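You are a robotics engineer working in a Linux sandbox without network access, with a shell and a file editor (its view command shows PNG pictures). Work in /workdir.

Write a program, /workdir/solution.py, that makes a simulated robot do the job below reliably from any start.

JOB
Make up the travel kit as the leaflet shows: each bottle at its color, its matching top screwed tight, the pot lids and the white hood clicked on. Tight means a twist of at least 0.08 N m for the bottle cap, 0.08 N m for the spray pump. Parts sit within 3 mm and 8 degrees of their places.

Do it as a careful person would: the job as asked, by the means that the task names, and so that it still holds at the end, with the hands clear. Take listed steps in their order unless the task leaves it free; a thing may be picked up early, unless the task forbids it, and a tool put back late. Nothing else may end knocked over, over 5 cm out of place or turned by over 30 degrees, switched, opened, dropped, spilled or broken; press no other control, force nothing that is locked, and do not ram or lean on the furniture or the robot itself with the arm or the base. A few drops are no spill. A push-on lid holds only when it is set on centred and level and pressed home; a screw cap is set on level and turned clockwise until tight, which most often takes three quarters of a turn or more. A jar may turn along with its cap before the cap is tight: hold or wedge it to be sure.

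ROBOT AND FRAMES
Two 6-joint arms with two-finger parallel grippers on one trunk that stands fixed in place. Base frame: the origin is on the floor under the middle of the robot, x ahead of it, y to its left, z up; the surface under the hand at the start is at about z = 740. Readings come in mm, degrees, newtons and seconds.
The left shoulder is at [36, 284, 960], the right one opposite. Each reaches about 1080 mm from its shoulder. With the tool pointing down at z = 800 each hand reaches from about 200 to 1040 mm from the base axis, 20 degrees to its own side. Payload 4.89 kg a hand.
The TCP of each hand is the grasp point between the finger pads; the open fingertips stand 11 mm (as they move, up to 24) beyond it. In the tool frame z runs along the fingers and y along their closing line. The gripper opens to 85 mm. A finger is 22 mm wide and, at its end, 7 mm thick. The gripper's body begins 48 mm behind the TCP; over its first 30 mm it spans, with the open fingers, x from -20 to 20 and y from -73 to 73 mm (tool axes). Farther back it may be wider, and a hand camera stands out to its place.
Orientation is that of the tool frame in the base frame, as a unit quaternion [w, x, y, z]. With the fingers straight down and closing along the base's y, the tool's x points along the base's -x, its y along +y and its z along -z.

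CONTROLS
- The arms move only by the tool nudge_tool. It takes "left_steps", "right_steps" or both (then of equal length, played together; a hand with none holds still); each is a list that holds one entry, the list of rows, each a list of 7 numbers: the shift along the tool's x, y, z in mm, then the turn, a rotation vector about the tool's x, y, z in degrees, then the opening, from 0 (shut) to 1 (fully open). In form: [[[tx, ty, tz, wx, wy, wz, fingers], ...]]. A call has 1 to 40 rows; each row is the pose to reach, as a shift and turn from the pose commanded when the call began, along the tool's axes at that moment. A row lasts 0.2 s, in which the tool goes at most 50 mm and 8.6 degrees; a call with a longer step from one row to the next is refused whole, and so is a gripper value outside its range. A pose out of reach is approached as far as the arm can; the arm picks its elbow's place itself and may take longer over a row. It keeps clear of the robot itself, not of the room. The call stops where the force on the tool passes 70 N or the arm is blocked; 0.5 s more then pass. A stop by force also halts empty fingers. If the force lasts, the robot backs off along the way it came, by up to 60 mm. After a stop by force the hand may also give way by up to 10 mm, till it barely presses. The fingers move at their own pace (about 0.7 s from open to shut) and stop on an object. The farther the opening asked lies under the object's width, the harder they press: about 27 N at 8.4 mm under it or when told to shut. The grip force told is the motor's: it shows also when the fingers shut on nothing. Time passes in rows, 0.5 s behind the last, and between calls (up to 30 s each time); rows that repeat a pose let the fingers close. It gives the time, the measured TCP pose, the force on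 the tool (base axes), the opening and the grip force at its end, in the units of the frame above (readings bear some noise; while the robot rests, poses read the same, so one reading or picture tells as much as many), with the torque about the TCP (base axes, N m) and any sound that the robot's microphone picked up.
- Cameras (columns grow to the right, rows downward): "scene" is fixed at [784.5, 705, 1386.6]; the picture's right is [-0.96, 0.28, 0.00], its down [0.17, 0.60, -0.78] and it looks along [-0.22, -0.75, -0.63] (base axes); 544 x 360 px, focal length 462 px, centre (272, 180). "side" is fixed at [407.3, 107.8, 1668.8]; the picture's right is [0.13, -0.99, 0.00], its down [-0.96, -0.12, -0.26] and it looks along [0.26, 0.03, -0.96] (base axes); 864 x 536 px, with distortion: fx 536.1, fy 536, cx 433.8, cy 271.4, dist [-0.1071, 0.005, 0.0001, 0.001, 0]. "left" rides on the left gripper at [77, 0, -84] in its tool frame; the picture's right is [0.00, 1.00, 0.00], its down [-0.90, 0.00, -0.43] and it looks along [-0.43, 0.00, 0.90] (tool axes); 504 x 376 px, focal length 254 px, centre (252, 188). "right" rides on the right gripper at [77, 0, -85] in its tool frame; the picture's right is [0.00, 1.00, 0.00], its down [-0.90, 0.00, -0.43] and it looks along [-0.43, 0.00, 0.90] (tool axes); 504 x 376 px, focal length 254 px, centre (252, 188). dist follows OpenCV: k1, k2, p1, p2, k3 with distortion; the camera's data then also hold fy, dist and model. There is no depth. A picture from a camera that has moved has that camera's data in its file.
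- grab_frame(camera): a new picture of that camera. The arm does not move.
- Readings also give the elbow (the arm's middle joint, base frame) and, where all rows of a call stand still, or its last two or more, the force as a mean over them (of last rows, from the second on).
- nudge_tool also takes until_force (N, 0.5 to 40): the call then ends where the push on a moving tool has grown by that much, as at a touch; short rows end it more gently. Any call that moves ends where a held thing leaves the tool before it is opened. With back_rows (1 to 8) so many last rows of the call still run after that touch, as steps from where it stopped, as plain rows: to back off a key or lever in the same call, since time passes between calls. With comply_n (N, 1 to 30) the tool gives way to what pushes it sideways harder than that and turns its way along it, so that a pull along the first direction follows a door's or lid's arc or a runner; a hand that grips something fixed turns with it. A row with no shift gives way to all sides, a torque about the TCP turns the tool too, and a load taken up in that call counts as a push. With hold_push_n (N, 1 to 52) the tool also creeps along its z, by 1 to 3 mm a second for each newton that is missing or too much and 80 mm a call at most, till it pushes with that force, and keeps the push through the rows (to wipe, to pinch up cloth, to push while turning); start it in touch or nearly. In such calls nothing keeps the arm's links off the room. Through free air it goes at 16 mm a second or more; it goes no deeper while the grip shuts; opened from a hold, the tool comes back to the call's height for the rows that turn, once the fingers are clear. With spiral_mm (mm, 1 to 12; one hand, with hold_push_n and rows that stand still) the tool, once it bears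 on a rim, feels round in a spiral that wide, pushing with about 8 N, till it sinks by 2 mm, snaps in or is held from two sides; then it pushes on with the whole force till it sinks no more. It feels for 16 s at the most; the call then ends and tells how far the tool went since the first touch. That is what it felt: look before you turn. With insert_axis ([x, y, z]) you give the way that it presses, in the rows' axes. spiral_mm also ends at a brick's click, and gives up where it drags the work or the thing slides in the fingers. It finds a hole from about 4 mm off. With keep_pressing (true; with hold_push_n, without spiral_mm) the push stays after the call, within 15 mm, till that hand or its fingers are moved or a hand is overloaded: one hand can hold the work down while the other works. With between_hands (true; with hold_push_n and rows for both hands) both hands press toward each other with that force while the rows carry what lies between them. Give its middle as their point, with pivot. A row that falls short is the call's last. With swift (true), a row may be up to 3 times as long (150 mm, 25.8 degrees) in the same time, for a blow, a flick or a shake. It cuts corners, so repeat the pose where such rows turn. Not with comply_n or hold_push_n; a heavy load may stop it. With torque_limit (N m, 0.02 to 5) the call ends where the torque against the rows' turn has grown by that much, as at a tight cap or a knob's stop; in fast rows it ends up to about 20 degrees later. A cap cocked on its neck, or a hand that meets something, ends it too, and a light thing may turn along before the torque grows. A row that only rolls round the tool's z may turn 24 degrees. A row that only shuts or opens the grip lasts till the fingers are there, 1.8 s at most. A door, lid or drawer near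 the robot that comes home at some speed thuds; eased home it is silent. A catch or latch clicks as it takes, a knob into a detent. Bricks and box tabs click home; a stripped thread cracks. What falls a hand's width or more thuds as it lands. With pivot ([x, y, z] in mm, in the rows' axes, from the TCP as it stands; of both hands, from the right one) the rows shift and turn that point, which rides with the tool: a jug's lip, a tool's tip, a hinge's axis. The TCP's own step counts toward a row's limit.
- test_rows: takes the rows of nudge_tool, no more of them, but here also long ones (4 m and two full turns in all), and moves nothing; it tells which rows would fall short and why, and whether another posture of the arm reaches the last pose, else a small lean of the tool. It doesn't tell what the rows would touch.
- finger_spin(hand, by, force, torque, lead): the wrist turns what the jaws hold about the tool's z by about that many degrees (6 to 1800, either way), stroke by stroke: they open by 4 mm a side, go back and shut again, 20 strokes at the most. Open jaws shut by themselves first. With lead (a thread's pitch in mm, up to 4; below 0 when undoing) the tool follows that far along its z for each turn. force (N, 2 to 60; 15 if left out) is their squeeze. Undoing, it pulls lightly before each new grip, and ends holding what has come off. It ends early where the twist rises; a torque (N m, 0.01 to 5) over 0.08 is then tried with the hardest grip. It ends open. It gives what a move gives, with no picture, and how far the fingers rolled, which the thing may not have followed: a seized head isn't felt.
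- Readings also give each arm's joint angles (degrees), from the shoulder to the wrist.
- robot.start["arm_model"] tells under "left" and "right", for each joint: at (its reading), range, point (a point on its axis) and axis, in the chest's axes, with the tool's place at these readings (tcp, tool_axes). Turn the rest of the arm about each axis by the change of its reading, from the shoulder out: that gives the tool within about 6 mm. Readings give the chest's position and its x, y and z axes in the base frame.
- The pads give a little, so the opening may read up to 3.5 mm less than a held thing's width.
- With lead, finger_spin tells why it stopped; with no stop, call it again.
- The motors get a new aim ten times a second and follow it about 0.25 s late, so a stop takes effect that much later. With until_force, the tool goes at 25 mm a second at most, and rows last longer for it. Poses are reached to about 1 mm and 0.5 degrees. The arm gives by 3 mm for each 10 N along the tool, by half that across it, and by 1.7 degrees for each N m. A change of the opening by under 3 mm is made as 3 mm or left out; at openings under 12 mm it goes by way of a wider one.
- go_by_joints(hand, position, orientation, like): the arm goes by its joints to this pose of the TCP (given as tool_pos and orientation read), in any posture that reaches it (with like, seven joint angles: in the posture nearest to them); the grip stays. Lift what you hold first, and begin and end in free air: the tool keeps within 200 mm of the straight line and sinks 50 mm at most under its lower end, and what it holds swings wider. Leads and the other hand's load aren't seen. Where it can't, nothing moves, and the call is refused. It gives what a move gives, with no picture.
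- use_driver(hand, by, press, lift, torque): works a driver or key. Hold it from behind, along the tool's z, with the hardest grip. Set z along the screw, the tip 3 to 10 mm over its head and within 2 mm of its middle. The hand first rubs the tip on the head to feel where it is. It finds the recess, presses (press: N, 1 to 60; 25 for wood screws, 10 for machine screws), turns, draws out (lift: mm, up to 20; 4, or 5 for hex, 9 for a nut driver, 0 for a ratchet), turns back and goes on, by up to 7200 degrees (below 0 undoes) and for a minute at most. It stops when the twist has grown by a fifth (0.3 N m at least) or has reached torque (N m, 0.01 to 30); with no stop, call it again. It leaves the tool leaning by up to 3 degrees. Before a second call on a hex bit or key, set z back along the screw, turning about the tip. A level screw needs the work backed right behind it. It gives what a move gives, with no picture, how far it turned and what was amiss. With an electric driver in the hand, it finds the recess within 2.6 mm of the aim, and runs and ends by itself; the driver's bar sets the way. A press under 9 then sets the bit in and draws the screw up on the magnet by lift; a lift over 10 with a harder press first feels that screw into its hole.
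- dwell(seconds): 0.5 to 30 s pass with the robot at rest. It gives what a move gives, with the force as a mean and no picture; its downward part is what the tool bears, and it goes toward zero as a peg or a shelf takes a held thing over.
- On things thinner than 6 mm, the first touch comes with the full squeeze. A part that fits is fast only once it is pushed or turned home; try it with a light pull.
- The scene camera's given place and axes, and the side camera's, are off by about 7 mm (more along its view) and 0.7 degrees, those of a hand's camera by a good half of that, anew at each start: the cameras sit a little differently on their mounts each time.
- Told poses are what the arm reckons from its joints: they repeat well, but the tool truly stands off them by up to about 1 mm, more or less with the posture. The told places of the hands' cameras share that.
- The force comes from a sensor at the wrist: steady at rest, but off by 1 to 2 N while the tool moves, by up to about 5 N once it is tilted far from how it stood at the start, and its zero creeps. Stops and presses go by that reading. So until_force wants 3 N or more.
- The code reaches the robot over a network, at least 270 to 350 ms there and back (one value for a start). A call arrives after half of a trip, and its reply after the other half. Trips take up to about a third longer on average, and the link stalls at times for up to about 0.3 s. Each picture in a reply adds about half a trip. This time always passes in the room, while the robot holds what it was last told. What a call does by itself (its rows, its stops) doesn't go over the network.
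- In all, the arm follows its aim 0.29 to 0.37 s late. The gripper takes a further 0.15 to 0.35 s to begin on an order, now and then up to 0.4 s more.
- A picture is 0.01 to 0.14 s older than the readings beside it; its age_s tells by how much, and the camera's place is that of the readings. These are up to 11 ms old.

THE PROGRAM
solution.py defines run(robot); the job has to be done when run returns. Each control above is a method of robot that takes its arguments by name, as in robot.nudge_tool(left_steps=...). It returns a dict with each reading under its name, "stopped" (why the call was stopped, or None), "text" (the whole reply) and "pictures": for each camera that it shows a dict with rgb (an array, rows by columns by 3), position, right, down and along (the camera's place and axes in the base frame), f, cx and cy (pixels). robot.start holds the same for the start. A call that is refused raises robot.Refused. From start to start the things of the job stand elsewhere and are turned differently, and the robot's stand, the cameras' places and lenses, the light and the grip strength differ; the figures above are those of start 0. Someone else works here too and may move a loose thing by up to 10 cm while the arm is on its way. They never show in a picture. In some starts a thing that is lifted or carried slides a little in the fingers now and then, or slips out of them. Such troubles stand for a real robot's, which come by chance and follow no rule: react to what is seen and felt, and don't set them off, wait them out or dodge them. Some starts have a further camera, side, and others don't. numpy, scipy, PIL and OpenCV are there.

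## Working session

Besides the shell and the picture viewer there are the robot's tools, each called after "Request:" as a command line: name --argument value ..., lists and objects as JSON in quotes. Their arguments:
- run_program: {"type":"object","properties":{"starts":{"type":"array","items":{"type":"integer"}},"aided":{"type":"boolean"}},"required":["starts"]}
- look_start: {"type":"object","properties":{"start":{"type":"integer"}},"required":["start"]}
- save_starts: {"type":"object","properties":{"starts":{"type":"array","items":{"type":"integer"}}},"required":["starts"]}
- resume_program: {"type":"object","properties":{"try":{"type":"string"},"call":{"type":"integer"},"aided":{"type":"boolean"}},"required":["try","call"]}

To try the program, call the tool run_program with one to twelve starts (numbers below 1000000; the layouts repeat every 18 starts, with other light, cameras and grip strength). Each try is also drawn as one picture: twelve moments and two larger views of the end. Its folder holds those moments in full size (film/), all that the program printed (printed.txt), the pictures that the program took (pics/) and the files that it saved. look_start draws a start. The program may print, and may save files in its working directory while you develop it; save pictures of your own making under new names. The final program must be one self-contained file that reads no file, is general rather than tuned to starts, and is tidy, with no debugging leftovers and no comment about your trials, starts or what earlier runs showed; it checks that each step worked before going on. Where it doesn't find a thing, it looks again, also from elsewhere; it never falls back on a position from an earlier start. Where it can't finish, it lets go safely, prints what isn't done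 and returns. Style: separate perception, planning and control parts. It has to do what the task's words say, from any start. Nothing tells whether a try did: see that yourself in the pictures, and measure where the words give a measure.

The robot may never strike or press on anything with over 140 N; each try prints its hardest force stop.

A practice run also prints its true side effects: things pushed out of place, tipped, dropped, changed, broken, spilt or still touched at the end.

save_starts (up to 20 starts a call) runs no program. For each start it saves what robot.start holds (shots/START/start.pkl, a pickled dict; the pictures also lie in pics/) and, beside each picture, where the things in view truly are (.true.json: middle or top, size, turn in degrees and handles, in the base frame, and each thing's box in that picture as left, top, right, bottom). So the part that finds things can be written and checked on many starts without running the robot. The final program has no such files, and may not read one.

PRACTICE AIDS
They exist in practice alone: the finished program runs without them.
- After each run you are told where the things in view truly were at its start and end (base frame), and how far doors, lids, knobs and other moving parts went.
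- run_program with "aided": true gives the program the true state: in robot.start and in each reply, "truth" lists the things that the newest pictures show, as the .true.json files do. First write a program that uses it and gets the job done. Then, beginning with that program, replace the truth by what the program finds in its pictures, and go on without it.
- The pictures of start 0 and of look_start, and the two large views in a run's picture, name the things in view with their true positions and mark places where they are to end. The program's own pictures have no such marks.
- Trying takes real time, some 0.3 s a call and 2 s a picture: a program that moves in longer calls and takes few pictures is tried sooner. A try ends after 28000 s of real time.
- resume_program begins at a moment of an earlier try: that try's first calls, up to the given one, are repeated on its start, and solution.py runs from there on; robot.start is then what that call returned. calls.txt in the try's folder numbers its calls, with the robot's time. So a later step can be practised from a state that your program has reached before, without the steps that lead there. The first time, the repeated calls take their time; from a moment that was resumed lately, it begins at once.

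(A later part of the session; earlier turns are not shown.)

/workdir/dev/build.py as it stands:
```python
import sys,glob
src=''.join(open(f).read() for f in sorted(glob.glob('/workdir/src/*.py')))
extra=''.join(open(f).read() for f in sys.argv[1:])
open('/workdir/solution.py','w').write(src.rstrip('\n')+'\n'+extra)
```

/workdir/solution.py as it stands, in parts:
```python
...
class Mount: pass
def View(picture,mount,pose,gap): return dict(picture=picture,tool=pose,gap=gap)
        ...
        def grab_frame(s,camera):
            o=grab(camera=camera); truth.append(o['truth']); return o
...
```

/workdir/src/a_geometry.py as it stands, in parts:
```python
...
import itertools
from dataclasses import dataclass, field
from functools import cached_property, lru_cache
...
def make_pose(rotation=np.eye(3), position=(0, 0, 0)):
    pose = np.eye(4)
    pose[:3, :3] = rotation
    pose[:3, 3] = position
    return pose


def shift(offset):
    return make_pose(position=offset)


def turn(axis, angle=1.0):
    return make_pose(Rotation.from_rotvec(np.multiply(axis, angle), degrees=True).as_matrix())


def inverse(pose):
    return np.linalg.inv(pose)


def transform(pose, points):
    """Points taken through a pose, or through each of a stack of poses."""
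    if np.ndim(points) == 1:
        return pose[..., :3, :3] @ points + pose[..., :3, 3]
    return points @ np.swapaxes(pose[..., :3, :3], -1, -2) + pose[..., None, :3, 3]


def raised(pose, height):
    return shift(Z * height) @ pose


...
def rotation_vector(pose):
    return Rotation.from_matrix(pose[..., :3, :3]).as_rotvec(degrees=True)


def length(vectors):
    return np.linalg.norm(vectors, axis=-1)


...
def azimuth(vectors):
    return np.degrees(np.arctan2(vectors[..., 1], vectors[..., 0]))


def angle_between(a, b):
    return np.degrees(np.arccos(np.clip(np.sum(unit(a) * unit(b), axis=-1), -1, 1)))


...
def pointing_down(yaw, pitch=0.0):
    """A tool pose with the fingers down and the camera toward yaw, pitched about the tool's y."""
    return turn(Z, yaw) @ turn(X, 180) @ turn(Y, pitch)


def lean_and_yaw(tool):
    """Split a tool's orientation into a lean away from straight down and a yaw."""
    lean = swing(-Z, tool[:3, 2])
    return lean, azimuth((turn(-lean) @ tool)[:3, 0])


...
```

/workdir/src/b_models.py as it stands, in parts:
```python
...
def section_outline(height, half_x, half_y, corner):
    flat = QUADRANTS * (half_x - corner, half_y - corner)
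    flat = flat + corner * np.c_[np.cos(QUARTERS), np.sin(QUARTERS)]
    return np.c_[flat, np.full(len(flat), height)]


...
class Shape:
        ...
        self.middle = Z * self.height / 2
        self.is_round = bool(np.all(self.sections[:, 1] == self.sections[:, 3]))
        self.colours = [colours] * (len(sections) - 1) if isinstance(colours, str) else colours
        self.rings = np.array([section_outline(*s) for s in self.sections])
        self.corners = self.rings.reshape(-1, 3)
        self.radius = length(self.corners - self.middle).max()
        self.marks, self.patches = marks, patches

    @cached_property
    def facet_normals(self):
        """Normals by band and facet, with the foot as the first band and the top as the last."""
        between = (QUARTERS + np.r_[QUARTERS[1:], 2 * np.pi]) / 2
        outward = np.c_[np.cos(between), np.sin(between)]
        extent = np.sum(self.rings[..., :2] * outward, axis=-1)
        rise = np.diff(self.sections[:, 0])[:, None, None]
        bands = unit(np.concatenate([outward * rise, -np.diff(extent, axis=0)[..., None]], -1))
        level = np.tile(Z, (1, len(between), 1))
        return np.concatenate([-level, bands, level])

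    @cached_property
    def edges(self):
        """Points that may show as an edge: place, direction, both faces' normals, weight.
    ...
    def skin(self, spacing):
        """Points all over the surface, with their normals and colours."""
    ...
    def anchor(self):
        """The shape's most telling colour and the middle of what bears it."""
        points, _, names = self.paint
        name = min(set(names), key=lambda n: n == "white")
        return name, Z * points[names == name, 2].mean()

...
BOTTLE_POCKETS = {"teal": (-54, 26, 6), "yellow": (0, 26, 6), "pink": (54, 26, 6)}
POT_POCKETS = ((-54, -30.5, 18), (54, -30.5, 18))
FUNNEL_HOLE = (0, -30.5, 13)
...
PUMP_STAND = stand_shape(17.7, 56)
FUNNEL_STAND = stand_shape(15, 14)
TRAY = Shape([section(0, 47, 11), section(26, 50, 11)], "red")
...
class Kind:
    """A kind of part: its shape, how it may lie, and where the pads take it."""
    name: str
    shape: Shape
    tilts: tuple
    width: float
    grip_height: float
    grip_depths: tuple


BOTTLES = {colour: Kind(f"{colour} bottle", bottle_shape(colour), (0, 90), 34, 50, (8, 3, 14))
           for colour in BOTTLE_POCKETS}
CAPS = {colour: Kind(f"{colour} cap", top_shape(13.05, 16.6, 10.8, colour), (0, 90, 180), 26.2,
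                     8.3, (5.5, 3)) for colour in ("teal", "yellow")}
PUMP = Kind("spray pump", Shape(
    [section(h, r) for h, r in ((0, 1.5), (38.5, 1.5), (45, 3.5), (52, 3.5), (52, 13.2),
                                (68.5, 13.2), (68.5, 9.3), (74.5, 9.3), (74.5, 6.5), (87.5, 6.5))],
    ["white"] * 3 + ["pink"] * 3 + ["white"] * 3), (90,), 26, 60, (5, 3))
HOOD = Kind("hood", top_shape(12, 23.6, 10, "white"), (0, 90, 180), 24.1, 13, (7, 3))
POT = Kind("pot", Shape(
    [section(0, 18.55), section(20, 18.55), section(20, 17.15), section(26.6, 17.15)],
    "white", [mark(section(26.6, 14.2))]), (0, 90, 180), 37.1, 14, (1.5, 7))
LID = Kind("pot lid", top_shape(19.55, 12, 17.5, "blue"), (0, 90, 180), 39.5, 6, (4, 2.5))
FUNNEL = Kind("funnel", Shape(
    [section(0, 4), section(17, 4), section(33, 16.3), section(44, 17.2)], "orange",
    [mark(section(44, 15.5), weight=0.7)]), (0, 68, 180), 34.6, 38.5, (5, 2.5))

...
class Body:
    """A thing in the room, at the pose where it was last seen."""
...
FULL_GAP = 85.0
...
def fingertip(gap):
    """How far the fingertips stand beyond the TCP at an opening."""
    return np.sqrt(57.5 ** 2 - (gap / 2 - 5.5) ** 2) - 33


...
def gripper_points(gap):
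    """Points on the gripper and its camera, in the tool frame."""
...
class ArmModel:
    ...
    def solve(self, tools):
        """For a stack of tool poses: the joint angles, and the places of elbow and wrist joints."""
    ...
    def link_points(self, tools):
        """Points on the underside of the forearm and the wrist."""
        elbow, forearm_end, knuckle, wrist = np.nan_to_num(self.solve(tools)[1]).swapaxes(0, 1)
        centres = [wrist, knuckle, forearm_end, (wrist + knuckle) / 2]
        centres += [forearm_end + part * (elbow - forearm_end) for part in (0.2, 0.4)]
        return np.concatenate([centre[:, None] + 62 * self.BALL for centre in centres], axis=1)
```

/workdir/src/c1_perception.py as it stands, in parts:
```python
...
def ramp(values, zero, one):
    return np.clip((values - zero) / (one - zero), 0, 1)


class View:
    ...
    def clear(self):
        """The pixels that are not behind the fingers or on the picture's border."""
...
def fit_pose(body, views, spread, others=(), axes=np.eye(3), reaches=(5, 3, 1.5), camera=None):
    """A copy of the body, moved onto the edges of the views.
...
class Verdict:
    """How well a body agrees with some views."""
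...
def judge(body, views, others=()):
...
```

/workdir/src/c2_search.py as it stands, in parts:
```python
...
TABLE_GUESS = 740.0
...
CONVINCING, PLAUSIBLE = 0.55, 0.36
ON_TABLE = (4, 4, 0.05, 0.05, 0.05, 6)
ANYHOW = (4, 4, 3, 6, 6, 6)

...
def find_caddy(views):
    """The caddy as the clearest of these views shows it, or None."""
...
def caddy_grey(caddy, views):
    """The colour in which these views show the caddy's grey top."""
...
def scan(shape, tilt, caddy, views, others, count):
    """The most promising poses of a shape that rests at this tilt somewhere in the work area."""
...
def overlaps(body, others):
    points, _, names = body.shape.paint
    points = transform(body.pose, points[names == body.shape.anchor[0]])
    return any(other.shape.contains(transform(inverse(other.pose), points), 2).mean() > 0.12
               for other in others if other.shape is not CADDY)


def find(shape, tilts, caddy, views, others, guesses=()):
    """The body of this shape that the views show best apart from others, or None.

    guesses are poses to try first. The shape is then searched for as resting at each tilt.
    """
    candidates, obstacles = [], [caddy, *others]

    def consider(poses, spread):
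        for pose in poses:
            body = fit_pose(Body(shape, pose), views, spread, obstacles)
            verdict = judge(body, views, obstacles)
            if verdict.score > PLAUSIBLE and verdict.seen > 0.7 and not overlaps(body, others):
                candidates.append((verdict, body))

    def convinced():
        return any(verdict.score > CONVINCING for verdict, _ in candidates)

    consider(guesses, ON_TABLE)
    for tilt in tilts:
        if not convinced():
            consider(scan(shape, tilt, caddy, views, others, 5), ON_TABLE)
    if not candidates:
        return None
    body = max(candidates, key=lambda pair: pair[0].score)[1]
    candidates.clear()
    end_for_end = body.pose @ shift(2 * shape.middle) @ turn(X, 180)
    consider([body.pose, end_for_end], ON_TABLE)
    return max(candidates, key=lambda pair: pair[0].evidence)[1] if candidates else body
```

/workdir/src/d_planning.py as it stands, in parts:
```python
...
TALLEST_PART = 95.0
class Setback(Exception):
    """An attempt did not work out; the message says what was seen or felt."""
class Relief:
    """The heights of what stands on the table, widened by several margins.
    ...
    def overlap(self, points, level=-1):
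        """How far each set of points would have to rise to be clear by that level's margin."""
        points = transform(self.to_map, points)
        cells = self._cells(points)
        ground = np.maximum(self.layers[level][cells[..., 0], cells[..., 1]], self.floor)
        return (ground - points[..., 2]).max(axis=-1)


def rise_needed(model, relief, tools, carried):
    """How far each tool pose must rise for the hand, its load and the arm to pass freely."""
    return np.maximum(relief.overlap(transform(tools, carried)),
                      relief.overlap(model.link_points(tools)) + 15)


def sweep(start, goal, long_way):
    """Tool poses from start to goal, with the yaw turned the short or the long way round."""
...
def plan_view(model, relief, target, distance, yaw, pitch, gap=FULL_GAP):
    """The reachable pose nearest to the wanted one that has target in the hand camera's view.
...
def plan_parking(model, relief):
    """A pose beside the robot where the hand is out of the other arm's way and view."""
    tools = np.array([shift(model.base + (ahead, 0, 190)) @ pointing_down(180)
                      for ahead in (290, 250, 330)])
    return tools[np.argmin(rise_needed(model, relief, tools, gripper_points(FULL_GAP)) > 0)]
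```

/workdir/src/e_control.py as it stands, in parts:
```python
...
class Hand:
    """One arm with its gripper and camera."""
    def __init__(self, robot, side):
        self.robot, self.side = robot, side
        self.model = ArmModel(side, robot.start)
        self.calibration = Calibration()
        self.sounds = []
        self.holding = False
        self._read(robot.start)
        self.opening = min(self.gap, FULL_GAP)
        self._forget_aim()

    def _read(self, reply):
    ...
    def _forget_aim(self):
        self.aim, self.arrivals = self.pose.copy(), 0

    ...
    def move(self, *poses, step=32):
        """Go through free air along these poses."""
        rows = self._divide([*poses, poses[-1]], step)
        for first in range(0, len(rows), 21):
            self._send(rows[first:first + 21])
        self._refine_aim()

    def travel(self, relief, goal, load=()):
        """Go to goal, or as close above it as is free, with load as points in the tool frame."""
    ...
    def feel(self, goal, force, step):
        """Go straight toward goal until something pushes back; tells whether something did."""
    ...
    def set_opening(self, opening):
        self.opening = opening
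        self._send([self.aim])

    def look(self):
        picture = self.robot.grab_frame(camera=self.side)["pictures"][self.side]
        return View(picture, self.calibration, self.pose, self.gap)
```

```bash
cd /workdir && cat > dev/ed.py <<'E'
class F:
    def __init__(s,n): s.n='/workdir/src/'+n; s.t=open(s.n).read()
    def rep(s,a,b):
        assert s.t.count(a)==1,(s.t.count(a),a); s.t=s.t.replace(a,b); return s
    def between(s,a,b,new):
        i=s.t.index(a); j=s.t.index(b,i) if b else len(s.t); s.t=s.t[:i]+new+s.t[j:]; return s
    def add(s,t): s.t+=t; return s
    def __enter__(s): return s
    def __exit__(s,*a):
        if a[0] is None: open(s.n,'w').write(s.t)
E
python3 - <<'E'
import sys; sys.path.insert(0,'dev')
from ed import F
with F('c2_search.py') as f:
    f.between('def find(shape',None,'''def find(shape, tilts, caddy, views, others, guesses=()):
    """The body of this shape that the views show best apart from others, or None.

    guesses are poses to try first. The shape is then searched for as resting at each tilt, and
    at last as leaning on something.
    """
    obstacles, tried = [caddy, *others], list(guesses)

    def fits(poses, spread, reaches=(5, 3, 1.5)):
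        bodies = (fit_pose(Body(shape, pose), views, spread, obstacles, reaches=reaches)
                  for pose in poses)
        judged = [(judge(body, views, obstacles), body) for body in bodies]
        return [(verdict, body) for verdict, body in judged
                if verdict.score > PLAUSIBLE and verdict.seen > 0.7 and not overlaps(body, others)]

    def convinced():
        return any(verdict.score > CONVINCING for verdict, _ in candidates)

    candidates = fits(guesses, ON_TABLE)
    for tilt in tilts:
        if not convinced():
            poses = scan(shape, tilt, caddy, views, others, 5)
            candidates += fits(poses, ON_TABLE)
            tried += poses
    if not convinced() and tilts != (0,):
        candidates += [(replace(verdict, edges=verdict.edges - 0.08), body)
                       for verdict, body in fits(tried, ANYHOW, (9, 7, 5, 3, 1.5))]
    if not candidates:
        return None
    verdict, body = max(candidates, key=lambda pair: pair[0].score)
    ends = [(judge(body, views, obstacles), body)]
    if 180 in tilts:
        ends += fits([body.pose @ shift(2 * shape.middle) @ turn(X, 180)], ON_TABLE)
    return max(ends, key=lambda pair: pair[0].evidence)[1]


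def fit_in_hand(part, view, others=()):
    """The held part as the hand's own view shows it, or None; it may have slid between the pads."""
    axes = view.tool[:3, :3]
    best = (Verdict(), None)
    for slide in [(0, 0, 0)] + [(x, 0, z) for z in (0, 7, 14, -7) for x in (0, -7, 7) if x or z]:
        moved = Body(part.shape, shift(axes @ slide) @ part.pose, part.kind)
        fitted = fit_pose(moved, [view], (3, 0.1, 3, 0.1, 3, 0.1), others, axes)
        verdict = judge(fitted, [view], others)
        if verdict.score > best[0].score:
            best = (verdict, fitted)
        if verdict.score > CONVINCING:
            break
    return best[1] if best[0].score > PLAUSIBLE else None

''')
    f.rep('ANYHOW = (4, 4, 3, 6, 6, 6)','ANYHOW = (6, 6, 6, 12, 12, 12)')
with F('a_geometry.py') as f: f.rep('import dataclass, field','import dataclass, field, replace')
with F('b_models.py') as f:
    f.rep('''    grip_depths: tuple
''','''    grip_depths: tuple
    stands_firm: bool = True
''').rep('(90,), 26, 60, (5, 3))','(90,), 26, 60, (5, 3), False)').rep('38.5, (5, 2.5))','38.5, (5, 2.5), False)')
    f.rep('''    @cached_property
    def paint(self):''','''    @cached_property
    def coarse_skin(self):
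        return self.skin(6.0)[0]

    @cached_property
    def paint(self):''')
with F('d_planning.py') as f:
    f.add('''
MAX_LEAN = 56.0
LOOK_HEIGHT = 55.0


def grasp_on(kind, pitch, depth, sideways=0.0):
    """A tool pose in the part's frame, with the part's grip point that deep between the pads."""
    return (shift(Z * kind.grip_height) @ pointing_down(0, pitch)
            @ shift((sideways, 0, depth - fingertip(kind.width))))


def symmetric_poses(shape, pose):
    """The poses in which a shape fills the same space as at pose."""
    if not shape.is_round:
        return np.array([pose @ turn(Z, roll) for roll in range(0, 360, 90)])
    level = azimuth(pose[2, :3])
    return np.array([pose @ turn(Z, level + roll) for roll in range(0, 360, 15)])


def tool_costs(models, relief, tools, opening):
    """For each arm, how awkward each tool pose is; infinite where it is blocked or out of reach."""
    costs = np.full((len(models), len(tools)), np.inf)
    lean = angle_between(tools[:, :3, 2], -Z)
    slack = np.array([np.min([model.slack(raised(tools, rise)) for rise in (0, 100)], axis=0)
                      for model in models])
    usable = np.flatnonzero((lean < MAX_LEAN) & (np.abs(tools[:, 2, 1]) < 0.45) & (slack.max(0) > 0))
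    for batch in np.array_split(usable, len(usable) // 200 + 1) if len(usable) else ():
        points = transform(tools[batch], gripper_points(round(opening)))
        batch, points = (column[relief.overlap(points, 0) <= 0] for column in (batch, points))
        crowding = sum(weight * ramp(relief.overlap(points, level), 0, 12)
                       for level, weight in ((1, 4), (2, 1.5), (3, 0.6)))
        for arm, model in enumerate(models):
            links = relief.overlap(model.link_points(tools[batch]))
            total = (crowding + (lean[batch] / 40) ** 2 + ramp(links, -50, -15)
                     + ramp(slack[arm, batch], 20, 0))
            costs[arm, batch] = np.where((links < -15) & (slack[arm, batch] > 0), total, np.inf)
    return costs


@dataclass
class Transfer:
    """How a part is moved: by which arm, between which poses of the part, held how."""
    cost: float
    arm: int
    source: np.ndarray
    target: np.ndarray
    grasp: np.ndarray
    opening: float


def plan_transfer(models, arm_costs, relief, part, targets, pitches):
    """The least awkward way to take the part to one of the target poses, or None."""
    kind, sources = part.kind, symmetric_poses(part.shape, part.pose)
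    choices = [(pitch, rank, sideways) for pitch in pitches for rank in range(len(kind.grip_depths))
               for sideways in ((0, -8, 8) if part.tilt > 120 or abs(pitch) > 120 else (0,))]
    grasps = np.array([grasp_on(kind, pitch, kind.grip_depths[rank], sideways)
                       for pitch, rank, sideways in choices])

    def costs_at(poses, grasps, opening):
        tools = (poses[:, None] @ grasps).reshape(-1, 4, 4)
        return tool_costs(models, relief, tools, opening).reshape(len(models), len(poses), -1)

    openings = (kind.width + 15, kind.width + 8)
    picks = np.concatenate([costs_at(sources, grasps, opening) + 1.2 * rank
                            for rank, opening in enumerate(openings)], axis=1)
    usable = np.flatnonzero(np.isfinite(picks.min(axis=(0, 1))))
    if not len(usable):
        return None
    picks, grasps = picks[..., usable], grasps[usable]
    places = costs_at(targets, grasps, openings[1])
    camera_ahead = relief.to_map[1, :3] @ (targets[:, None] @ grasps)[..., :3, :1]
    places += 0.4 * (1 + camera_ahead[..., 0])
    totals = (picks.min(axis=1) + places.min(axis=1) + np.array(arm_costs)[:, None]
              + [0.8 * choices[i][1] + abs(choices[i][2]) / 8 for i in usable])
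    arm, best = np.unravel_index(totals.argmin(), totals.shape)
    if np.isinf(totals[arm, best]):
        return None
    rank, source = divmod(picks[arm, :, best].argmin(), len(sources))
    return Transfer(totals[arm, best], arm, sources[source],
                    targets[places[arm, :, best].argmin()], grasps[best], openings[rank])


def resting_places(relief, part, tilt):
    """Poses at this tilt on the freest spots of the table in front of the caddy."""
    frame = inverse(relief.to_map)
    spots = transform(frame, np.array(list(itertools.product(
        range(-240, 171, 15), range(-165, -104, 15), [2.0]))))
    disc = np.vstack([section_outline(0, r, r, r)[::2] for r in (0.1, 0.35, 0.7, 1)]) * (1, 1, 0)
    room = sum(relief.overlap(spots[:, None] + disc * (part.shape.radius + extra), 2) < 0
               for extra in (0, 12, 24, 36))
    merit = room - length(spots - part.centre) / 250 - length(spots - frame[:3, 3]) / 400
    spots = spots[[i for i in np.argsort(-merit)[:16:5] if room[i]]]
    leaning = turn(Y, tilt) @ shift(-part.shape.middle)
    rise = -2 - transform(leaning, part.shape.corners)[:, 2].min()
    return np.array([shift(spot + Z * rise) @ turn(Z, yaw) @ leaning
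                     for spot in spots for yaw in range(0, 360, 30)]).reshape(-1, 4, 4)


def plan_move(models, arm_costs, relief, part, seat):
    """A transfer straight to the seat, or else to the table in a better posture; and which."""
    def best(targets, pitches):
        if len(targets):
            return plan_transfer(models, arm_costs, relief, part, targets, pitches)

    seats = symmetric_poses(part.shape, seat)
    plan = best(seats, [0])
    if not plan or plan.cost > 5:
        steepest = 20 if part.kind.stands_firm else 55
        plan = best(seats, range(-steepest, steepest + 1, 5))
    if plan:
        return plan, True
    for tilt in part.kind.tilts:
        if tilt < min(part.tilt + 20, 120) and (tilt or part.kind.stands_firm):
            plan = best(resting_places(relief, part, tilt), range(-135, 136, 15))
            if plan:
                return plan, False
    raise Setback(f"the {part.kind.name} cannot be taken as it lies")


def plan_from_above(models, arm_costs, relief, pose, offset, opening, turning):
    """The arm and the tool pose that come straight down on a seated part, offset along its axis.

    For turning, the fingers need room all round and the wrist needs room to roll.
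    """
    tools = np.array([shift(pose[:3, 3] + Z * offset) @ pointing_down(yaw)
                      for yaw in range(0, 360, 15)])
    costs = tool_costs(models, relief, tools, opening) + np.array(arm_costs)[:, None]
    costs += 0.6 * (1 + tools[:, :3, 0] @ relief.to_map[1, :3])
    if turning:
        costs += np.nan_to_num([np.abs(model.solve(tools)[0][:, -1]) / 100 for model in models])
    arm, best = np.unravel_index(costs.argmin(), costs.shape)
    if np.isinf(costs[arm, best]):
        raise Setback("there is no room for the hand above the part")
    return arm, tools[best]

''')
with F('e_control.py') as f:
    f.add('''
    def hoist(self, height):
        self.move(raised(self.aim, height))

    def grip(self, width):
        """Shut the fingers; tells whether they stopped on something of this width."""
        self.set_opening(0.0)
        return -4.0 < self.gap - width < 2.5

    def twist(self, angle, torque, lead):
        """Turn what is between the fingers; tells whether the twist rose to the torque."""
        reply = self.robot.finger_spin(hand=self.side, by=angle, force=20, torque=torque, lead=lead)
        self._read(reply)
        self._forget_aim()
        self.opening = self.gap
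        return "torque asked" in (reply["stopped"] or "")

''').rep("        return View(picture, self.calibration, self.pose, self.gap)\n\n\n","        return View(picture, self.calibration, self.pose, self.gap)\n\n").rep("        self.holding = False\n","")
E
cat > src/f_job.py <<'E'

# ======================================================================================
# The job
# ======================================================================================

ATTEMPTS = 9
TIGHT_TORQUE, THREAD_LEAD, CLICK_FORCE = 0.18, 3.0, 27.0


@dataclass(eq=False)
class Step:
    """One part's place in the kit: in the caddy, or on the part of an earlier step.

    slack is how much higher the part sits before it is screwed or pressed home.
    """
    kind: Kind
    offset: tuple
    base: "Step" = None
    fastening: str = None
    slack: float = 0.0
    part: Body = None
    done: bool = False


def leaflet_steps():
    bottles = {colour: Step(BOTTLES[colour], pocket) for colour, pocket in BOTTLE_POCKETS.items()}
    caps = [Step(kind, (0, 0, 66.5), bottles[colour], "screw", 4.7) for colour, kind in CAPS.items()]
    pump = Step(PUMP, (0, 0, 14.3), bottles["pink"], "screw", 4.7)
    hood = Step(HOOD, (0, 0, 70), pump, "press", 3.0)
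    pots = [Step(POT, pocket) for pocket in POT_POCKETS]
    lids = [Step(LID, (0, 0, 20), pot, "press", 1.0) for pot in pots]
    return [*bottles.values(), *caps, pump, hood, *pots, *lids, Step(FUNNEL, FUNNEL_HOLE)]


class Bench:
    """What is known of the table: the caddy, the fixtures, and the loose and seated parts."""

    def __init__(self):
        self.steps = leaflet_steps()
        self.caddy = None
        self.fixtures, self.loose = [], []

    def bodies(self, without=None):
        seated = [step.part for step in self.steps if step.part]
        return [body for body in (self.caddy, *self.fixtures, *seated, *self.loose)
                if body is not without]

    def relief(self, without=None):
        return Relief(self.caddy.pose, self.bodies(without))

    def airspace(self, certain=True):
        """The relief for travel: above every loose part, wherever someone may have put it."""
        tallest = max([part.shape.height for part in self.loose if part.kind is not PUMP] + [27])
        return Relief(self.caddy.pose, self.bodies(), 8 + (tallest if certain else TALLEST_PART))

    def seat(self, step):
        """The pose in which the step's part is to end."""
        if step.base is None:
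            return self.caddy.pose @ shift(step.offset)
        return make_pose(self.caddy.pose[:3, :3], step.base.part.pose[:3, 3] + step.offset)

    def sits_at(self, step, part):
        """Whether the part is on the step's seat, fastened or not."""
        miss = transform(inverse(self.seat(step)), part.pose[:3, 3])
        return length(miss[:2]) < 3 and -2.5 < miss[2] < step.slack + 2.5 and part.tilt < 6

    def track_caddy(self, view):
        """Set the caddy, and what sits in it, to where a close view shows it."""
        others = self.bodies(without=self.caddy)
        caddy = fit_pose(self.caddy, [view], (1.5, 1.5, 0.7, 0.01, 0.01, 0.4), others)
        verdict = judge(caddy, [view], others)
        if verdict.edges < PLAUSIBLE:
            raise Setback("the caddy is not where it was")
        for step in self.steps:
            if step.part:
                step.part.pose = caddy.pose @ inverse(self.caddy.pose) @ step.part.pose
        self.caddy.pose = caddy.pose

    def track(self, part, views, spread=ON_TABLE, hidden_by=()):
        """Set the part to where the views show it; tells whether they do."""
        others = [*self.bodies(without=part), *hidden_by]
        fitted = fit_pose(part, views, spread, others)
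        if judge(fitted, views, others).score < PLAUSIBLE:
            return False
        part.pose = fitted.pose
        return True

    def missing(self):
        """The kinds of part that are still needed but whose place is not known."""
        kinds = [step.kind for step in self.steps if not step.part]
        for part in self.loose:
            kinds.remove(part.kind)
        return kinds

    def update(self, views):
        """Check the known parts against views of the whole table, and search for the others."""
        self.loose = [part for part in self.loose if self.track(part, views)]
        covered = [step.base for step in self.steps if step.part]
        for step in self.steps:
            if step.part and step not in covered and not self.track(step.part, views, SEATED):
                step.part, step.done = None, False
        for kind in self.missing():
            if kind.shape.anchor[0] != "white" and kind is not PUMP:
                self._search(kind, views)
        for shape in (TRAY, PUMP_STAND, FUNNEL_STAND):
            if not any(fixture.shape is shape for fixture in self.fixtures):
                fixture = find(shape, (0,), self.caddy, views, self.bodies(without=self.caddy))
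                self.fixtures += [fixture] if fixture else []
        for kind in sorted(self.missing(), key=lambda kind: -kind.shape.radius):
            self._search(kind, views)

    def _search(self, kind, views):
        guesses = [raised(self.seat(step), rise) for step in self.steps
                   if step.kind is kind and not step.part and (not step.base or step.base.part)
                   for rise in (step.slack, step.slack + 7)]
        if kind is PUMP:
            guesses += [raised(body.pose, 4) for body in self.fixtures if body.shape is PUMP_STAND]
        part = find(kind.shape, kind.tilts, self.caddy, views, self.bodies(without=self.caddy),
                    guesses)
        if part:
            part.kind = kind
            self.loose.append(part)


SEATED = (1.5, 1.5, 2.5, 0.05, 0.05, 1)


class Job:
    """Carries out the leaflet's steps with one hand at a time while the other is parked."""

    # Where to look from: the spot in the caddy's frame, the distance, and the tool's yaw and pitch.
    CALIBRATION_LOOKS = (((0, 15), 230, 0, 25), ((0, 15), 220, 0, -22), ((0, 15), 220, 90, 12),
                         ((-120, -10), 250, 0, 8), ((0, 15), 220, -90, 12), ((120, -10), 250, 0, 8))
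    SURVEY_LOOKS = (((130, -10), 270, 0, 12), ((130, -160), 270, 0, 12), ((-40, -160), 270, 0, 12),
                    ((-230, -160), 270, 0, 12), ((-220, -10), 270, 0, 12), ((-40, 10), 260, 0, 25))
    SECOND_LOOKS = (((130, -10), 230, 70, 12), ((130, -150), 230, -70, 0), ((0, 30), 230, 70, 12),
                    ((-80, -150), 230, 70, 0), ((-280, -130), 250, -70, 12), ((-200, 20), 230, 70, 12))

    def __init__(self, robot):
        self.robot = robot
        self.hands = [Hand(robot, side) for side in ("left", "right")]
        self.models = [hand.model for hand in self.hands]
        self.hand = None
        self.bench = Bench()
        self.certain = False
        self.held = None

    # ---- Sharing the table between the arms

    def arm_costs(self):
        return [0.0 if hand is self.hand else 1.5 for hand in self.hands]

    def park(self, hand):
        airspace = self.bench.airspace(self.certain)
        hand.travel(airspace, plan_parking(hand.model, airspace))

    def use(self, arm):
        hand = self.hands[arm]
        if hand is not self.hand:
            self.park(self.hands[1 - arm])
            self.hand = hand
        return hand

    # ---- Looking

    def look_at(self, spot, distance, yaw, pitch, arm_costs=None):
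        """A view of a spot of the table, by whichever hand takes it more easily."""
        frame, airspace = self.bench.caddy.pose, self.bench.airspace(self.certain)
        plans = [plan_view(model, airspace, transform(frame, np.array([*spot, 20.0])), distance,
                           azimuth(-frame[:3, 1]) + yaw, pitch) for model in self.models]
        costs = np.add([cost for cost, _ in plans], arm_costs or self.arm_costs())
        if np.isinf(costs.min()):
            return []
        hand = self.use(costs.argmin())
        hand.opening = FULL_GAP
        hand.travel(airspace, plans[costs.argmin()][1])
        return [hand.look()]

    def locate_caddy(self):
        """Find the caddy in the first pictures, or else by turning the hands about."""
        start = self.robot.start["pictures"]
        views = [View(start[hand.side], hand.calibration, hand.pose, hand.gap)
                 for hand in self.hands if hand.side in start]
        self.bench.caddy = (find_caddy(views) or find_caddy(
            [View(picture) for name, picture in start.items() if name not in ("left", "right")]))
        for yaw, hand in itertools.product((180, 120, 240, 60), self.hands):
            if self.bench.caddy:
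                return
            position = hand.aim[:3, 3] * (1, 1, 0) + Z * (TABLE_GUESS + 340)
            hand.move(shift(position - hand.aim[:3, 3]) @ hand.aim)
            hand.move(*sweep(hand.aim, shift(position) @ pointing_down(yaw, 10), False))
            scene = self.robot.grab_frame(camera="scene")["pictures"]["scene"]
            self.bench.caddy = find_caddy([hand.look(), View(scene)])
        if not self.bench.caddy:
            raise Setback("the caddy was not found")

    def calibrate(self, arm):
        """Fit the caddy and the hand camera's true place to views from several sides."""
        only = [0 if other == arm else np.inf for other in range(2)]
        views = [view for look in self.CALIBRATION_LOOKS for view in self.look_at(*look, only)]
        caddy = find_caddy(views[:1]) or find_caddy(views[1:])
        if not caddy:
            raise Setback("the caddy does not show from close by")
        camera = self.hands[arm].calibration
        caddy = fit_pose(caddy, views, (8, 8, 8, 0.01, 0.01, 3), camera=camera,
                         reaches=(16, 12, 8, 5, 3, 1.5))
        for view in views:
            del view.clear
        camera.grey = caddy_grey(caddy, views)
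        if judge(caddy, views).edges < CONVINCING:
            raise Setback("the hand camera could not be calibrated")
        self.bench.caddy = caddy

    def survey(self):
        """Look over the whole table, and again from other sides if a part does not show."""
        views = []
        for looks in (self.SURVEY_LOOKS, self.SECOND_LOOKS):
            views += [view for look in looks for view in self.look_at(*look)]
            self.bench.update(views)
            if not self.bench.missing():
                break
        self.certain = True

    def confirm(self, part, leeway, spread=ON_TABLE):
        """Look at the part from where the hand is; gives the small shift since it was last seen."""
        before, centre = part.pose, part.centre
        if not self.bench.track(part, [self.hand.look()], spread):
            raise Setback(f"the {part.kind.name} is not where it was")
        if length(part.centre - centre) > leeway:
            raise Setback(f"the {part.kind.name} has shifted")
        return part.pose @ inverse(before)

    # ---- Moving a part

    def reach(self, part, tool, opening, spread=ON_TABLE):
        """Bring the open fingers round the part, looking at it from above and once there."""
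        hand = self.hand
        hand.opening = opening
        hand.travel(self.bench.airspace(), raised(tool, LOOK_HEIGHT))
        tool = self.confirm(part, 5, spread) @ tool
        hand.move(raised(tool, hand.aim[2, 3] - tool[2, 3]))
        if hand.feel(tool, 5, 5) and hand.pose[2, 3] > tool[2, 3] + 2.5:
            raise Setback(f"the hand met something beside the {part.kind.name}")
        tool = self.confirm(part, 3, spread) @ tool
        if length((tool - hand.aim)[:2, 3]) > 0.9:
            hand.move(shift((tool - hand.aim)[:3, 3] * (1, 1, 0)) @ hand.aim)

    def pick(self, part, plan):
        hand = self.use(plan.arm)
        part.pose = plan.source
        self.reach(part, part.pose @ plan.grasp, plan.opening)
        if not hand.grip(part.kind.width):
            raise Setback(f"the fingers shut at {hand.gap:.0f} mm on the {part.kind.name}")
        self.bench.loose.remove(part)
        in_hand = inverse(hand.pose) @ part.pose
        in_hand[1, 3] = 0
        self.held = Load(part, in_hand, hand.aim)

    def carry(self, target):
        """Take the held part over its target, and look at both."""
        hand, load = self.hand, self.held
        hand.travel(self.bench.airspace(),
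                    raised(target @ inverse(load.in_hand), LOOK_HEIGHT + 15), [load.points])
        if abs(hand.gap - load.part.kind.width) > 4.5:
            raise Setback(f"the {load.part.kind.name} is no longer in the fingers")
        view = hand.look()
        load.part.pose = hand.pose @ load.in_hand
        fitted = fit_in_hand(load.part, view)
        if not fitted:
            raise Setback(f"the {load.part.kind.name} does not sit in the fingers as it should")
        load.part.pose = fitted.pose
        load.in_hand = inverse(hand.pose) @ fitted.pose
        return view

    def lower(self, target, slack):
        """Lower the held part onto target by feel, trying to all sides if it lands on a rim."""
        hand, load = self.hand, self.held
        tool = target @ inverse(load.in_hand)
        entry = max(self.bench.relief().overlap(transform(tool, load.points), 0), 0)
        hand.move(raised(tool, hand.aim[2, 3] - tool[2, 3]))
        for offset in ((0, 0), (1.3, 0), (-1.3, 0), (0, 1.3), (0, -1.3), (2.6, 0), (-2.6, 0)):
            aim = shift(pointing_down(lean_and_yaw(tool)[1])[:3, :2] @ offset) @ tool
            hand.move(raised(aim, entry + 4))
            touched = hand.feel(raised(aim, -6), 4, 2)
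            height = hand.pose[2, 3] - tool[2, 3]
            if touched and height > slack + 2.5:
                hand.feel(raised(hand.aim, -height), 9, 0.8)
                height = hand.pose[2, 3] - tool[2, 3]
            if height < slack + 2.5:
                return
            hand.move(raised(aim, entry + 4))
        raise Setback(f"the {load.part.kind.name} stops {height:.0f} mm above its place")

    def release(self):
        """Open the fingers round the part, and draw them up clear of it."""
        hand, part = self.hand, self.held.part
        hand.set_opening(part.kind.width + 8)
        self.held = None
        hand.hoist(LOOK_HEIGHT)

    def bring(self, step):
        """Move a loose part for this step to its seat, or to the table if it must be turned first."""
        bench = self.bench
        parts = [part for part in bench.loose if part.kind is step.kind]
        if not parts:
            raise Setback(f"no {step.kind.name} is in sight")
        part = min(parts, key=lambda part: length(part.centre - bench.seat(step)[:3, 3]))
        if bench.sits_at(step, part):
            bench.loose.remove(part)
            step.part = part
            return
        seat = bench.seat(step)
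        plan, direct = plan_move(self.models, self.arm_costs(), bench.relief(without=part), part,
                                 raised(seat, step.slack))
        self.pick(part, plan)
        view = self.carry(plan.target)
        if not direct:
            self.lower(plan.target, 1.0)
            self.release()
            part.pose = plan.target
            bench.loose.append(part)
            return
        bench.track_caddy(view)
        if step.base and not bench.track(step.base.part, [view], ON_TABLE, [part]):
            raise Setback(f"the {step.base.kind.name} is not in its place")
        target = raised(bench.seat(step) @ inverse(seat) @ plan.target, -step.slack)
        self.lower(target, step.slack)
        self.release()
        part.pose = raised(target, step.slack)
        step.part = part

    # ---- Fastening and checking

    def screw_tight(self, step):
        part, kind = step.part, step.kind
        opening = kind.width + 10
        arm, tool = plan_from_above(
            self.models, self.arm_costs(), self.bench.relief(without=part), part.pose,
            grasp_on(kind, 0, kind.grip_depths[0])[2, 3], opening, True)
        hand = self.use(arm)
        self.reach(part, tool, opening, SEATED)
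        if not hand.grip(kind.width):
            raise Setback(f"the fingers shut at {hand.gap:.0f} mm on the {kind.name}")
        hand.feel(raised(hand.aim, -2.5), 4, 0.8)
        tight = hand.twist(900, TIGHT_TORQUE, THREAD_LEAD)
        hand.set_opening(opening)
        hand.hoist(LOOK_HEIGHT)
        if not tight:
            raise Setback(f"the {kind.name} has not come tight")
        part.pose = shift(Z * (self.bench.seat(step) - part.pose)[2, 3]) @ part.pose

    def press_home(self, step):
        part = step.part
        arm, tool = plan_from_above(
            self.models, self.arm_costs(), self.bench.relief(without=part), part.pose,
            part.shape.height + fingertip(0), 0, False)
        hand = self.use(arm)
        hand.opening = part.kind.width + 8
        hand.travel(self.bench.airspace(), raised(tool, 25))
        tool = self.confirm(part, 4, SEATED) @ tool
        hand.set_opening(0.0)
        hand.move(raised(tool, 5))
        hand.feel(raised(tool, -22), CLICK_FORCE, 0.7)
        hand.opening = 0.0
        hand.move(raised(tool, 25))
        hand.set_opening(part.kind.width + 8)
        if not any("snap" in sound for hand in self.hands for sound in hand.sounds):
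            raise Setback(f"the {part.kind.name} did not click")
        part.pose = shift(Z * (self.bench.seat(step) - part.pose)[2, 3]) @ part.pose

    def check(self, step):
        """See that the step's part sits where it is to end."""
        part = step.part
        self.confirm(part, 4, SEATED)
        miss = (part.pose - self.bench.seat(step))[:3, 3]
        if length(miss[:2]) > 2.5 or abs(miss[2]) > 2.5:
            raise Setback(f"the {part.kind.name} sits {length(miss):.1f} mm off its place")
        part.pose = raised(part.pose, -miss[2])

    # ---- The order of things

    def let_go(self):
        """After a setback: put down what is held, open the fingers, and rise."""
        hand, load, self.held = self.hand, self.held, None
        if load and hand.gap > 5:
            hand.travel(self.bench.airspace(), raised(load.taken_from, 30), [load.points])
            hand.feel(raised(load.taken_from, -2), 4, 3)
        if hand.opening == 0:
            hand.set_opening(min(hand.gap + 9, FULL_GAP))
        airspace = self.bench.airspace(False)
        rise = rise_needed(hand.model, airspace, hand.aim[None], gripper_points(round(hand.gap)))[0]
        hand.hoist(np.clip(rise, 0, 120))

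    def carry_out(self, step):
        for hand in self.hands:
            hand.sounds.clear()
        for _ in range(ATTEMPTS):
            if step.done or (step.base and not step.base.done):
                return
            try:
                if not self.certain:
                    self.survey()
                if not step.part:
                    self.bring(step)
                if step.part:
                    if step.fastening == "screw":
                        self.screw_tight(step)
                    elif step.fastening == "press":
                        self.press_home(step)
                    self.check(step)
                    step.done = True
            except Setback as setback:
                print(f"{step.kind.name}: {setback}; looking again")
                self.certain = False
                self.let_go()

    def run(self):
        self.locate_caddy()
        for arm in (1, 0):
            self.calibrate(arm)
        for step in self.bench.steps:
            self.carry_out(step)
        self.park(self.hand)


@dataclass
class Load:
    """A part in the fingers: its pose in the tool frame, and the tool pose that took it."""
    part: Body
    in_hand: np.ndarray
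    taken_from: np.ndarray

    @property
    def points(self):
        return transform(self.in_hand, self.part.shape.coarse_skin)


def run(robot):
    job = Job(robot)
    try:
        job.run()
    except Setback as setback:
        print(f"Stopped: {setback}")
    undone = [step.kind.name for step in job.bench.steps if not step.done]
    print(f"Not done: {', '.join(undone)}" if undone else "The travel kit is made up.")
E
cat > dev/hook.py <<'E'


# ---- development hooks (not part of the final program)
import pickle, time, traceback
_LOG=open('log.txt','w'); _REC=[]; _T=[0.0]; _TRUTH=[None]
np.set_printoptions(suppress=True,precision=1,linewidth=200)
def _log(*a): print('[%d %.0f]'%(len(_REC),_T[0]),*a,file=_LOG,flush=True)
class _Proxy:
    def __init__(s,r): s._r=r; s.start=r.start; s.Refused=r.Refused
    def __getattr__(s,k):
        def call(**kw):
            o=getattr(s._r,k)(**kw); _REC.append((k,kw,o)); _T[0]=o.get('time',_T[0])
            if 'truth' in o: _TRUTH[0]=o['truth']
            ex=[l[:110] for l in o['text'].split('\n') if l and not l.startswith(('left','right','chest','time','stops so far','truth','stopped: the force on the tool changed'))]
            if ex and k!='grab_frame': _log('   ',k,ex)
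            return o
        return call
def _true(b):
    if not _TRUTH[0] or b.kind is None: return ''
    c=[t for t in _TRUTH[0] if b.kind.name.split()[-1] in t['name'].split()[-1]]
    if not c: return ''
    t=min(c,key=lambda t:length(b.centre-t['centre'])); return 'err %s tilt %s'%(b.centre-t['centre'],t['tilt'])
def _wrap(owner,name,after):
    g=globals(); f=getattr(owner,name) if owner else g[name]
    def w(*a,**k):
        t0=time.process_time(); r=f(*a,**k); after(r,time.process_time()-t0,*a,**k); return r
    setattr(owner,name,w) if owner else g.__setitem__(name,w)
_V=[None]
_wrap(None,'judge',lambda r,t,*a,**k:_V.__setitem__(0,r))
def _v(): return 'e%.2f c%.2f s%.1f'%(_V[0].edges,_V[0].colour,_V[0].seen)
_track=Bench.track
def _tr(s,part,views,*a,**k):
    c=part.centre; r=_track(s,part,views,*a,**k)
    if len(views)==1 or not r: _log('  track',part.kind.name,r,_v(),'d',part.centre-c,_true(part))
    return r
Bench.track=_tr
_tc=Bench.track_caddy
def _tc2(s,v):
    p=s.caddy.pose; _tc(s,v); _log('  caddy',_v(),'d',(s.caddy.pose-p)[:3,3],'yaw %.2f'%azimuth(s.caddy.pose[:3,0]))
Bench.track_caddy=_tc2
_wrap(Bench,'update',lambda r,t,s,v:_log('survey %.0fs'%t,len(v),len(s.fixtures),'; '.join('%s %s t%.0f %.2f'%(b.kind.name,transform(inverse(s.caddy.pose),b.centre).round(),b.tilt,judge(b,v,s.bodies(b)).score) for b in s.loose),'MISSING',[k.name for k in s.missing()]))
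_wrap(Job,'calibrate',lambda r,t,s,a:_log('cal',a,_v(),s.bench.caddy.pose[:3,3],s.hands[a].calibration.correction[:3,3]))
_wrap(None,'plan_move',lambda r,t,m,ac,rel,part,seat:_log('PLAN',part.kind.name,'%.1fs'%t,'direct' if r[1] else 'STAGE','cost %.1f arm %d open %.0f'%(r[0].cost,r[0].arm,r[0].opening),'lean/yaw',[(round(length(l)),round(y)) for l,y in (lean_and_yaw(p@r[0].grasp) for p in (r[0].source,r[0].target))],'z %.1f'%r[0].grasp[2,3]))
_wrap(None,'fit_in_hand',lambda r,t,p,v,*a:_log('  inhand',_v(),r and ((r.centre-p.centre)@v.tool[:3,:3],rotation_vector(r.pose@inverse(p.pose))@v.tool[:3,:3],_true(p),_true(r))))
_wrap(Hand,'feel',lambda r,t,s,goal,force,step:_log('  feel',force,r,'above goal',(s.pose-goal)[:3,3],'F',s.force))
_wrap(Hand,'grip',lambda r,t,s,w:_log('  grip',r,s.gap,s.squeeze))
_si=Setback.__init__
Setback.__init__=lambda s,m:(_si(s,m),_log('SETBACK',m))[0]
_run=run
def run(robot):
    try: _run(_Proxy(robot))
    finally:
        pickle.dump((robot.start,_REC),open('rec.pkl','wb')); print('cpu %.0f'%time.process_time())
E
python3 dev/build.py dev/hook.py && python3 -c "exec(open('solution.py').read().split('# ---- development')[0])"
```

```text
(no output)
```

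Request:
run_program --starts '[18]' --aided true

```text
start 18: the program ran to its end; ended at 1607 s after 739 calls; force stops 0; side effects: none; picture: runs/012_start18/film.png
truly, at the start (base frame, mm): square shampoo bottle middle [862.0, 121.0, 779.0], turned 35.0 degrees; square lotion bottle middle [717.0, 163.0, 779.0], turned -59.0 degrees; square spray bottle middle [789.0, 64.0, 779.0], turned -79.0 degrees; little pot middle [773.0, 253.0, 753.0], turned -65.0 degrees; little pot middle [567.0, 43.0, 753.0], turned -25.0 degrees; little funnel middle [544.0, 120.0, 762.0], turned -131.0 degrees; bottle cap middle [622.0, -139.0, 748.0], turned -104.0 degrees; bottle cap middle [575.0, -83.0, 748.0], turned -58.0 degrees; spray pump middle [619.0, 137.0, 753.0], turned -151.0 degrees; pump hood middle [508.0, -16.0, 752.0], turned -100.0 degrees; pot lid middle [499.0, 70.0, 746.0], turned 73.0 degrees; pot lid middle [425.0, -3.0, 746.0], turned 73.0 degrees; travel kit leaflet middle [823.0, -145.0, 873.0], turned -135.0 degrees; kit caddy middle [684.0, -6.0, 754.0], turned -135.0 degrees
truly, at the end (base frame, mm): square shampoo bottle middle [740.0, 14.0, 785.0], turned -135.0 degrees; square lotion bottle middle [702.0, -25.0, 785.0], turned 135.0 degrees; square spray bottle middle [665.0, -63.0, 785.0], turned -45.0 degrees; little pot middle [625.0, -23.0, 771.0], turned 48.0 degrees; little pot middle [702.0, 53.0, 771.0], turned 14.0 degrees; little funnel middle [543.0, 126.0, 762.0], turned -125.0 degrees; bottle cap middle [740.0, 14.0, 821.0], turned -1.0 degrees; bottle cap middle [702.0, -25.0, 821.0], turned 50.0 degrees; spray pump middle [665.0, -63.0, 804.0], turned -167.0 degrees; pump hood middle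 [665.0, -63.0, 842.0], turned -121.0 degrees; pot lid middle [702.0, 53.0, 784.0], turned -170.0 degrees; pot lid middle [625.0, -23.0, 784.0], turned -8.0 degrees
funnel: the funnel stops 18 mm above its place; looking again
funnel: the funnel stops 19 mm above its place; looking again
funnel: the funnel stops 18 mm above its place; looking again
funnel: the funnel stops 18 mm above its place; looking again
funnel: the funnel stops 19 mm above its place; looking again
funnel: the funnel stops 19 mm above its place; looking again
funnel: the funnel stops 19 mm above its place; looking again
funnel: the funnel stops 19 mm above its place; looking again
funnel: the funnel stops 19 mm above its place; looking again
Not done: funnel
cpu 41
```

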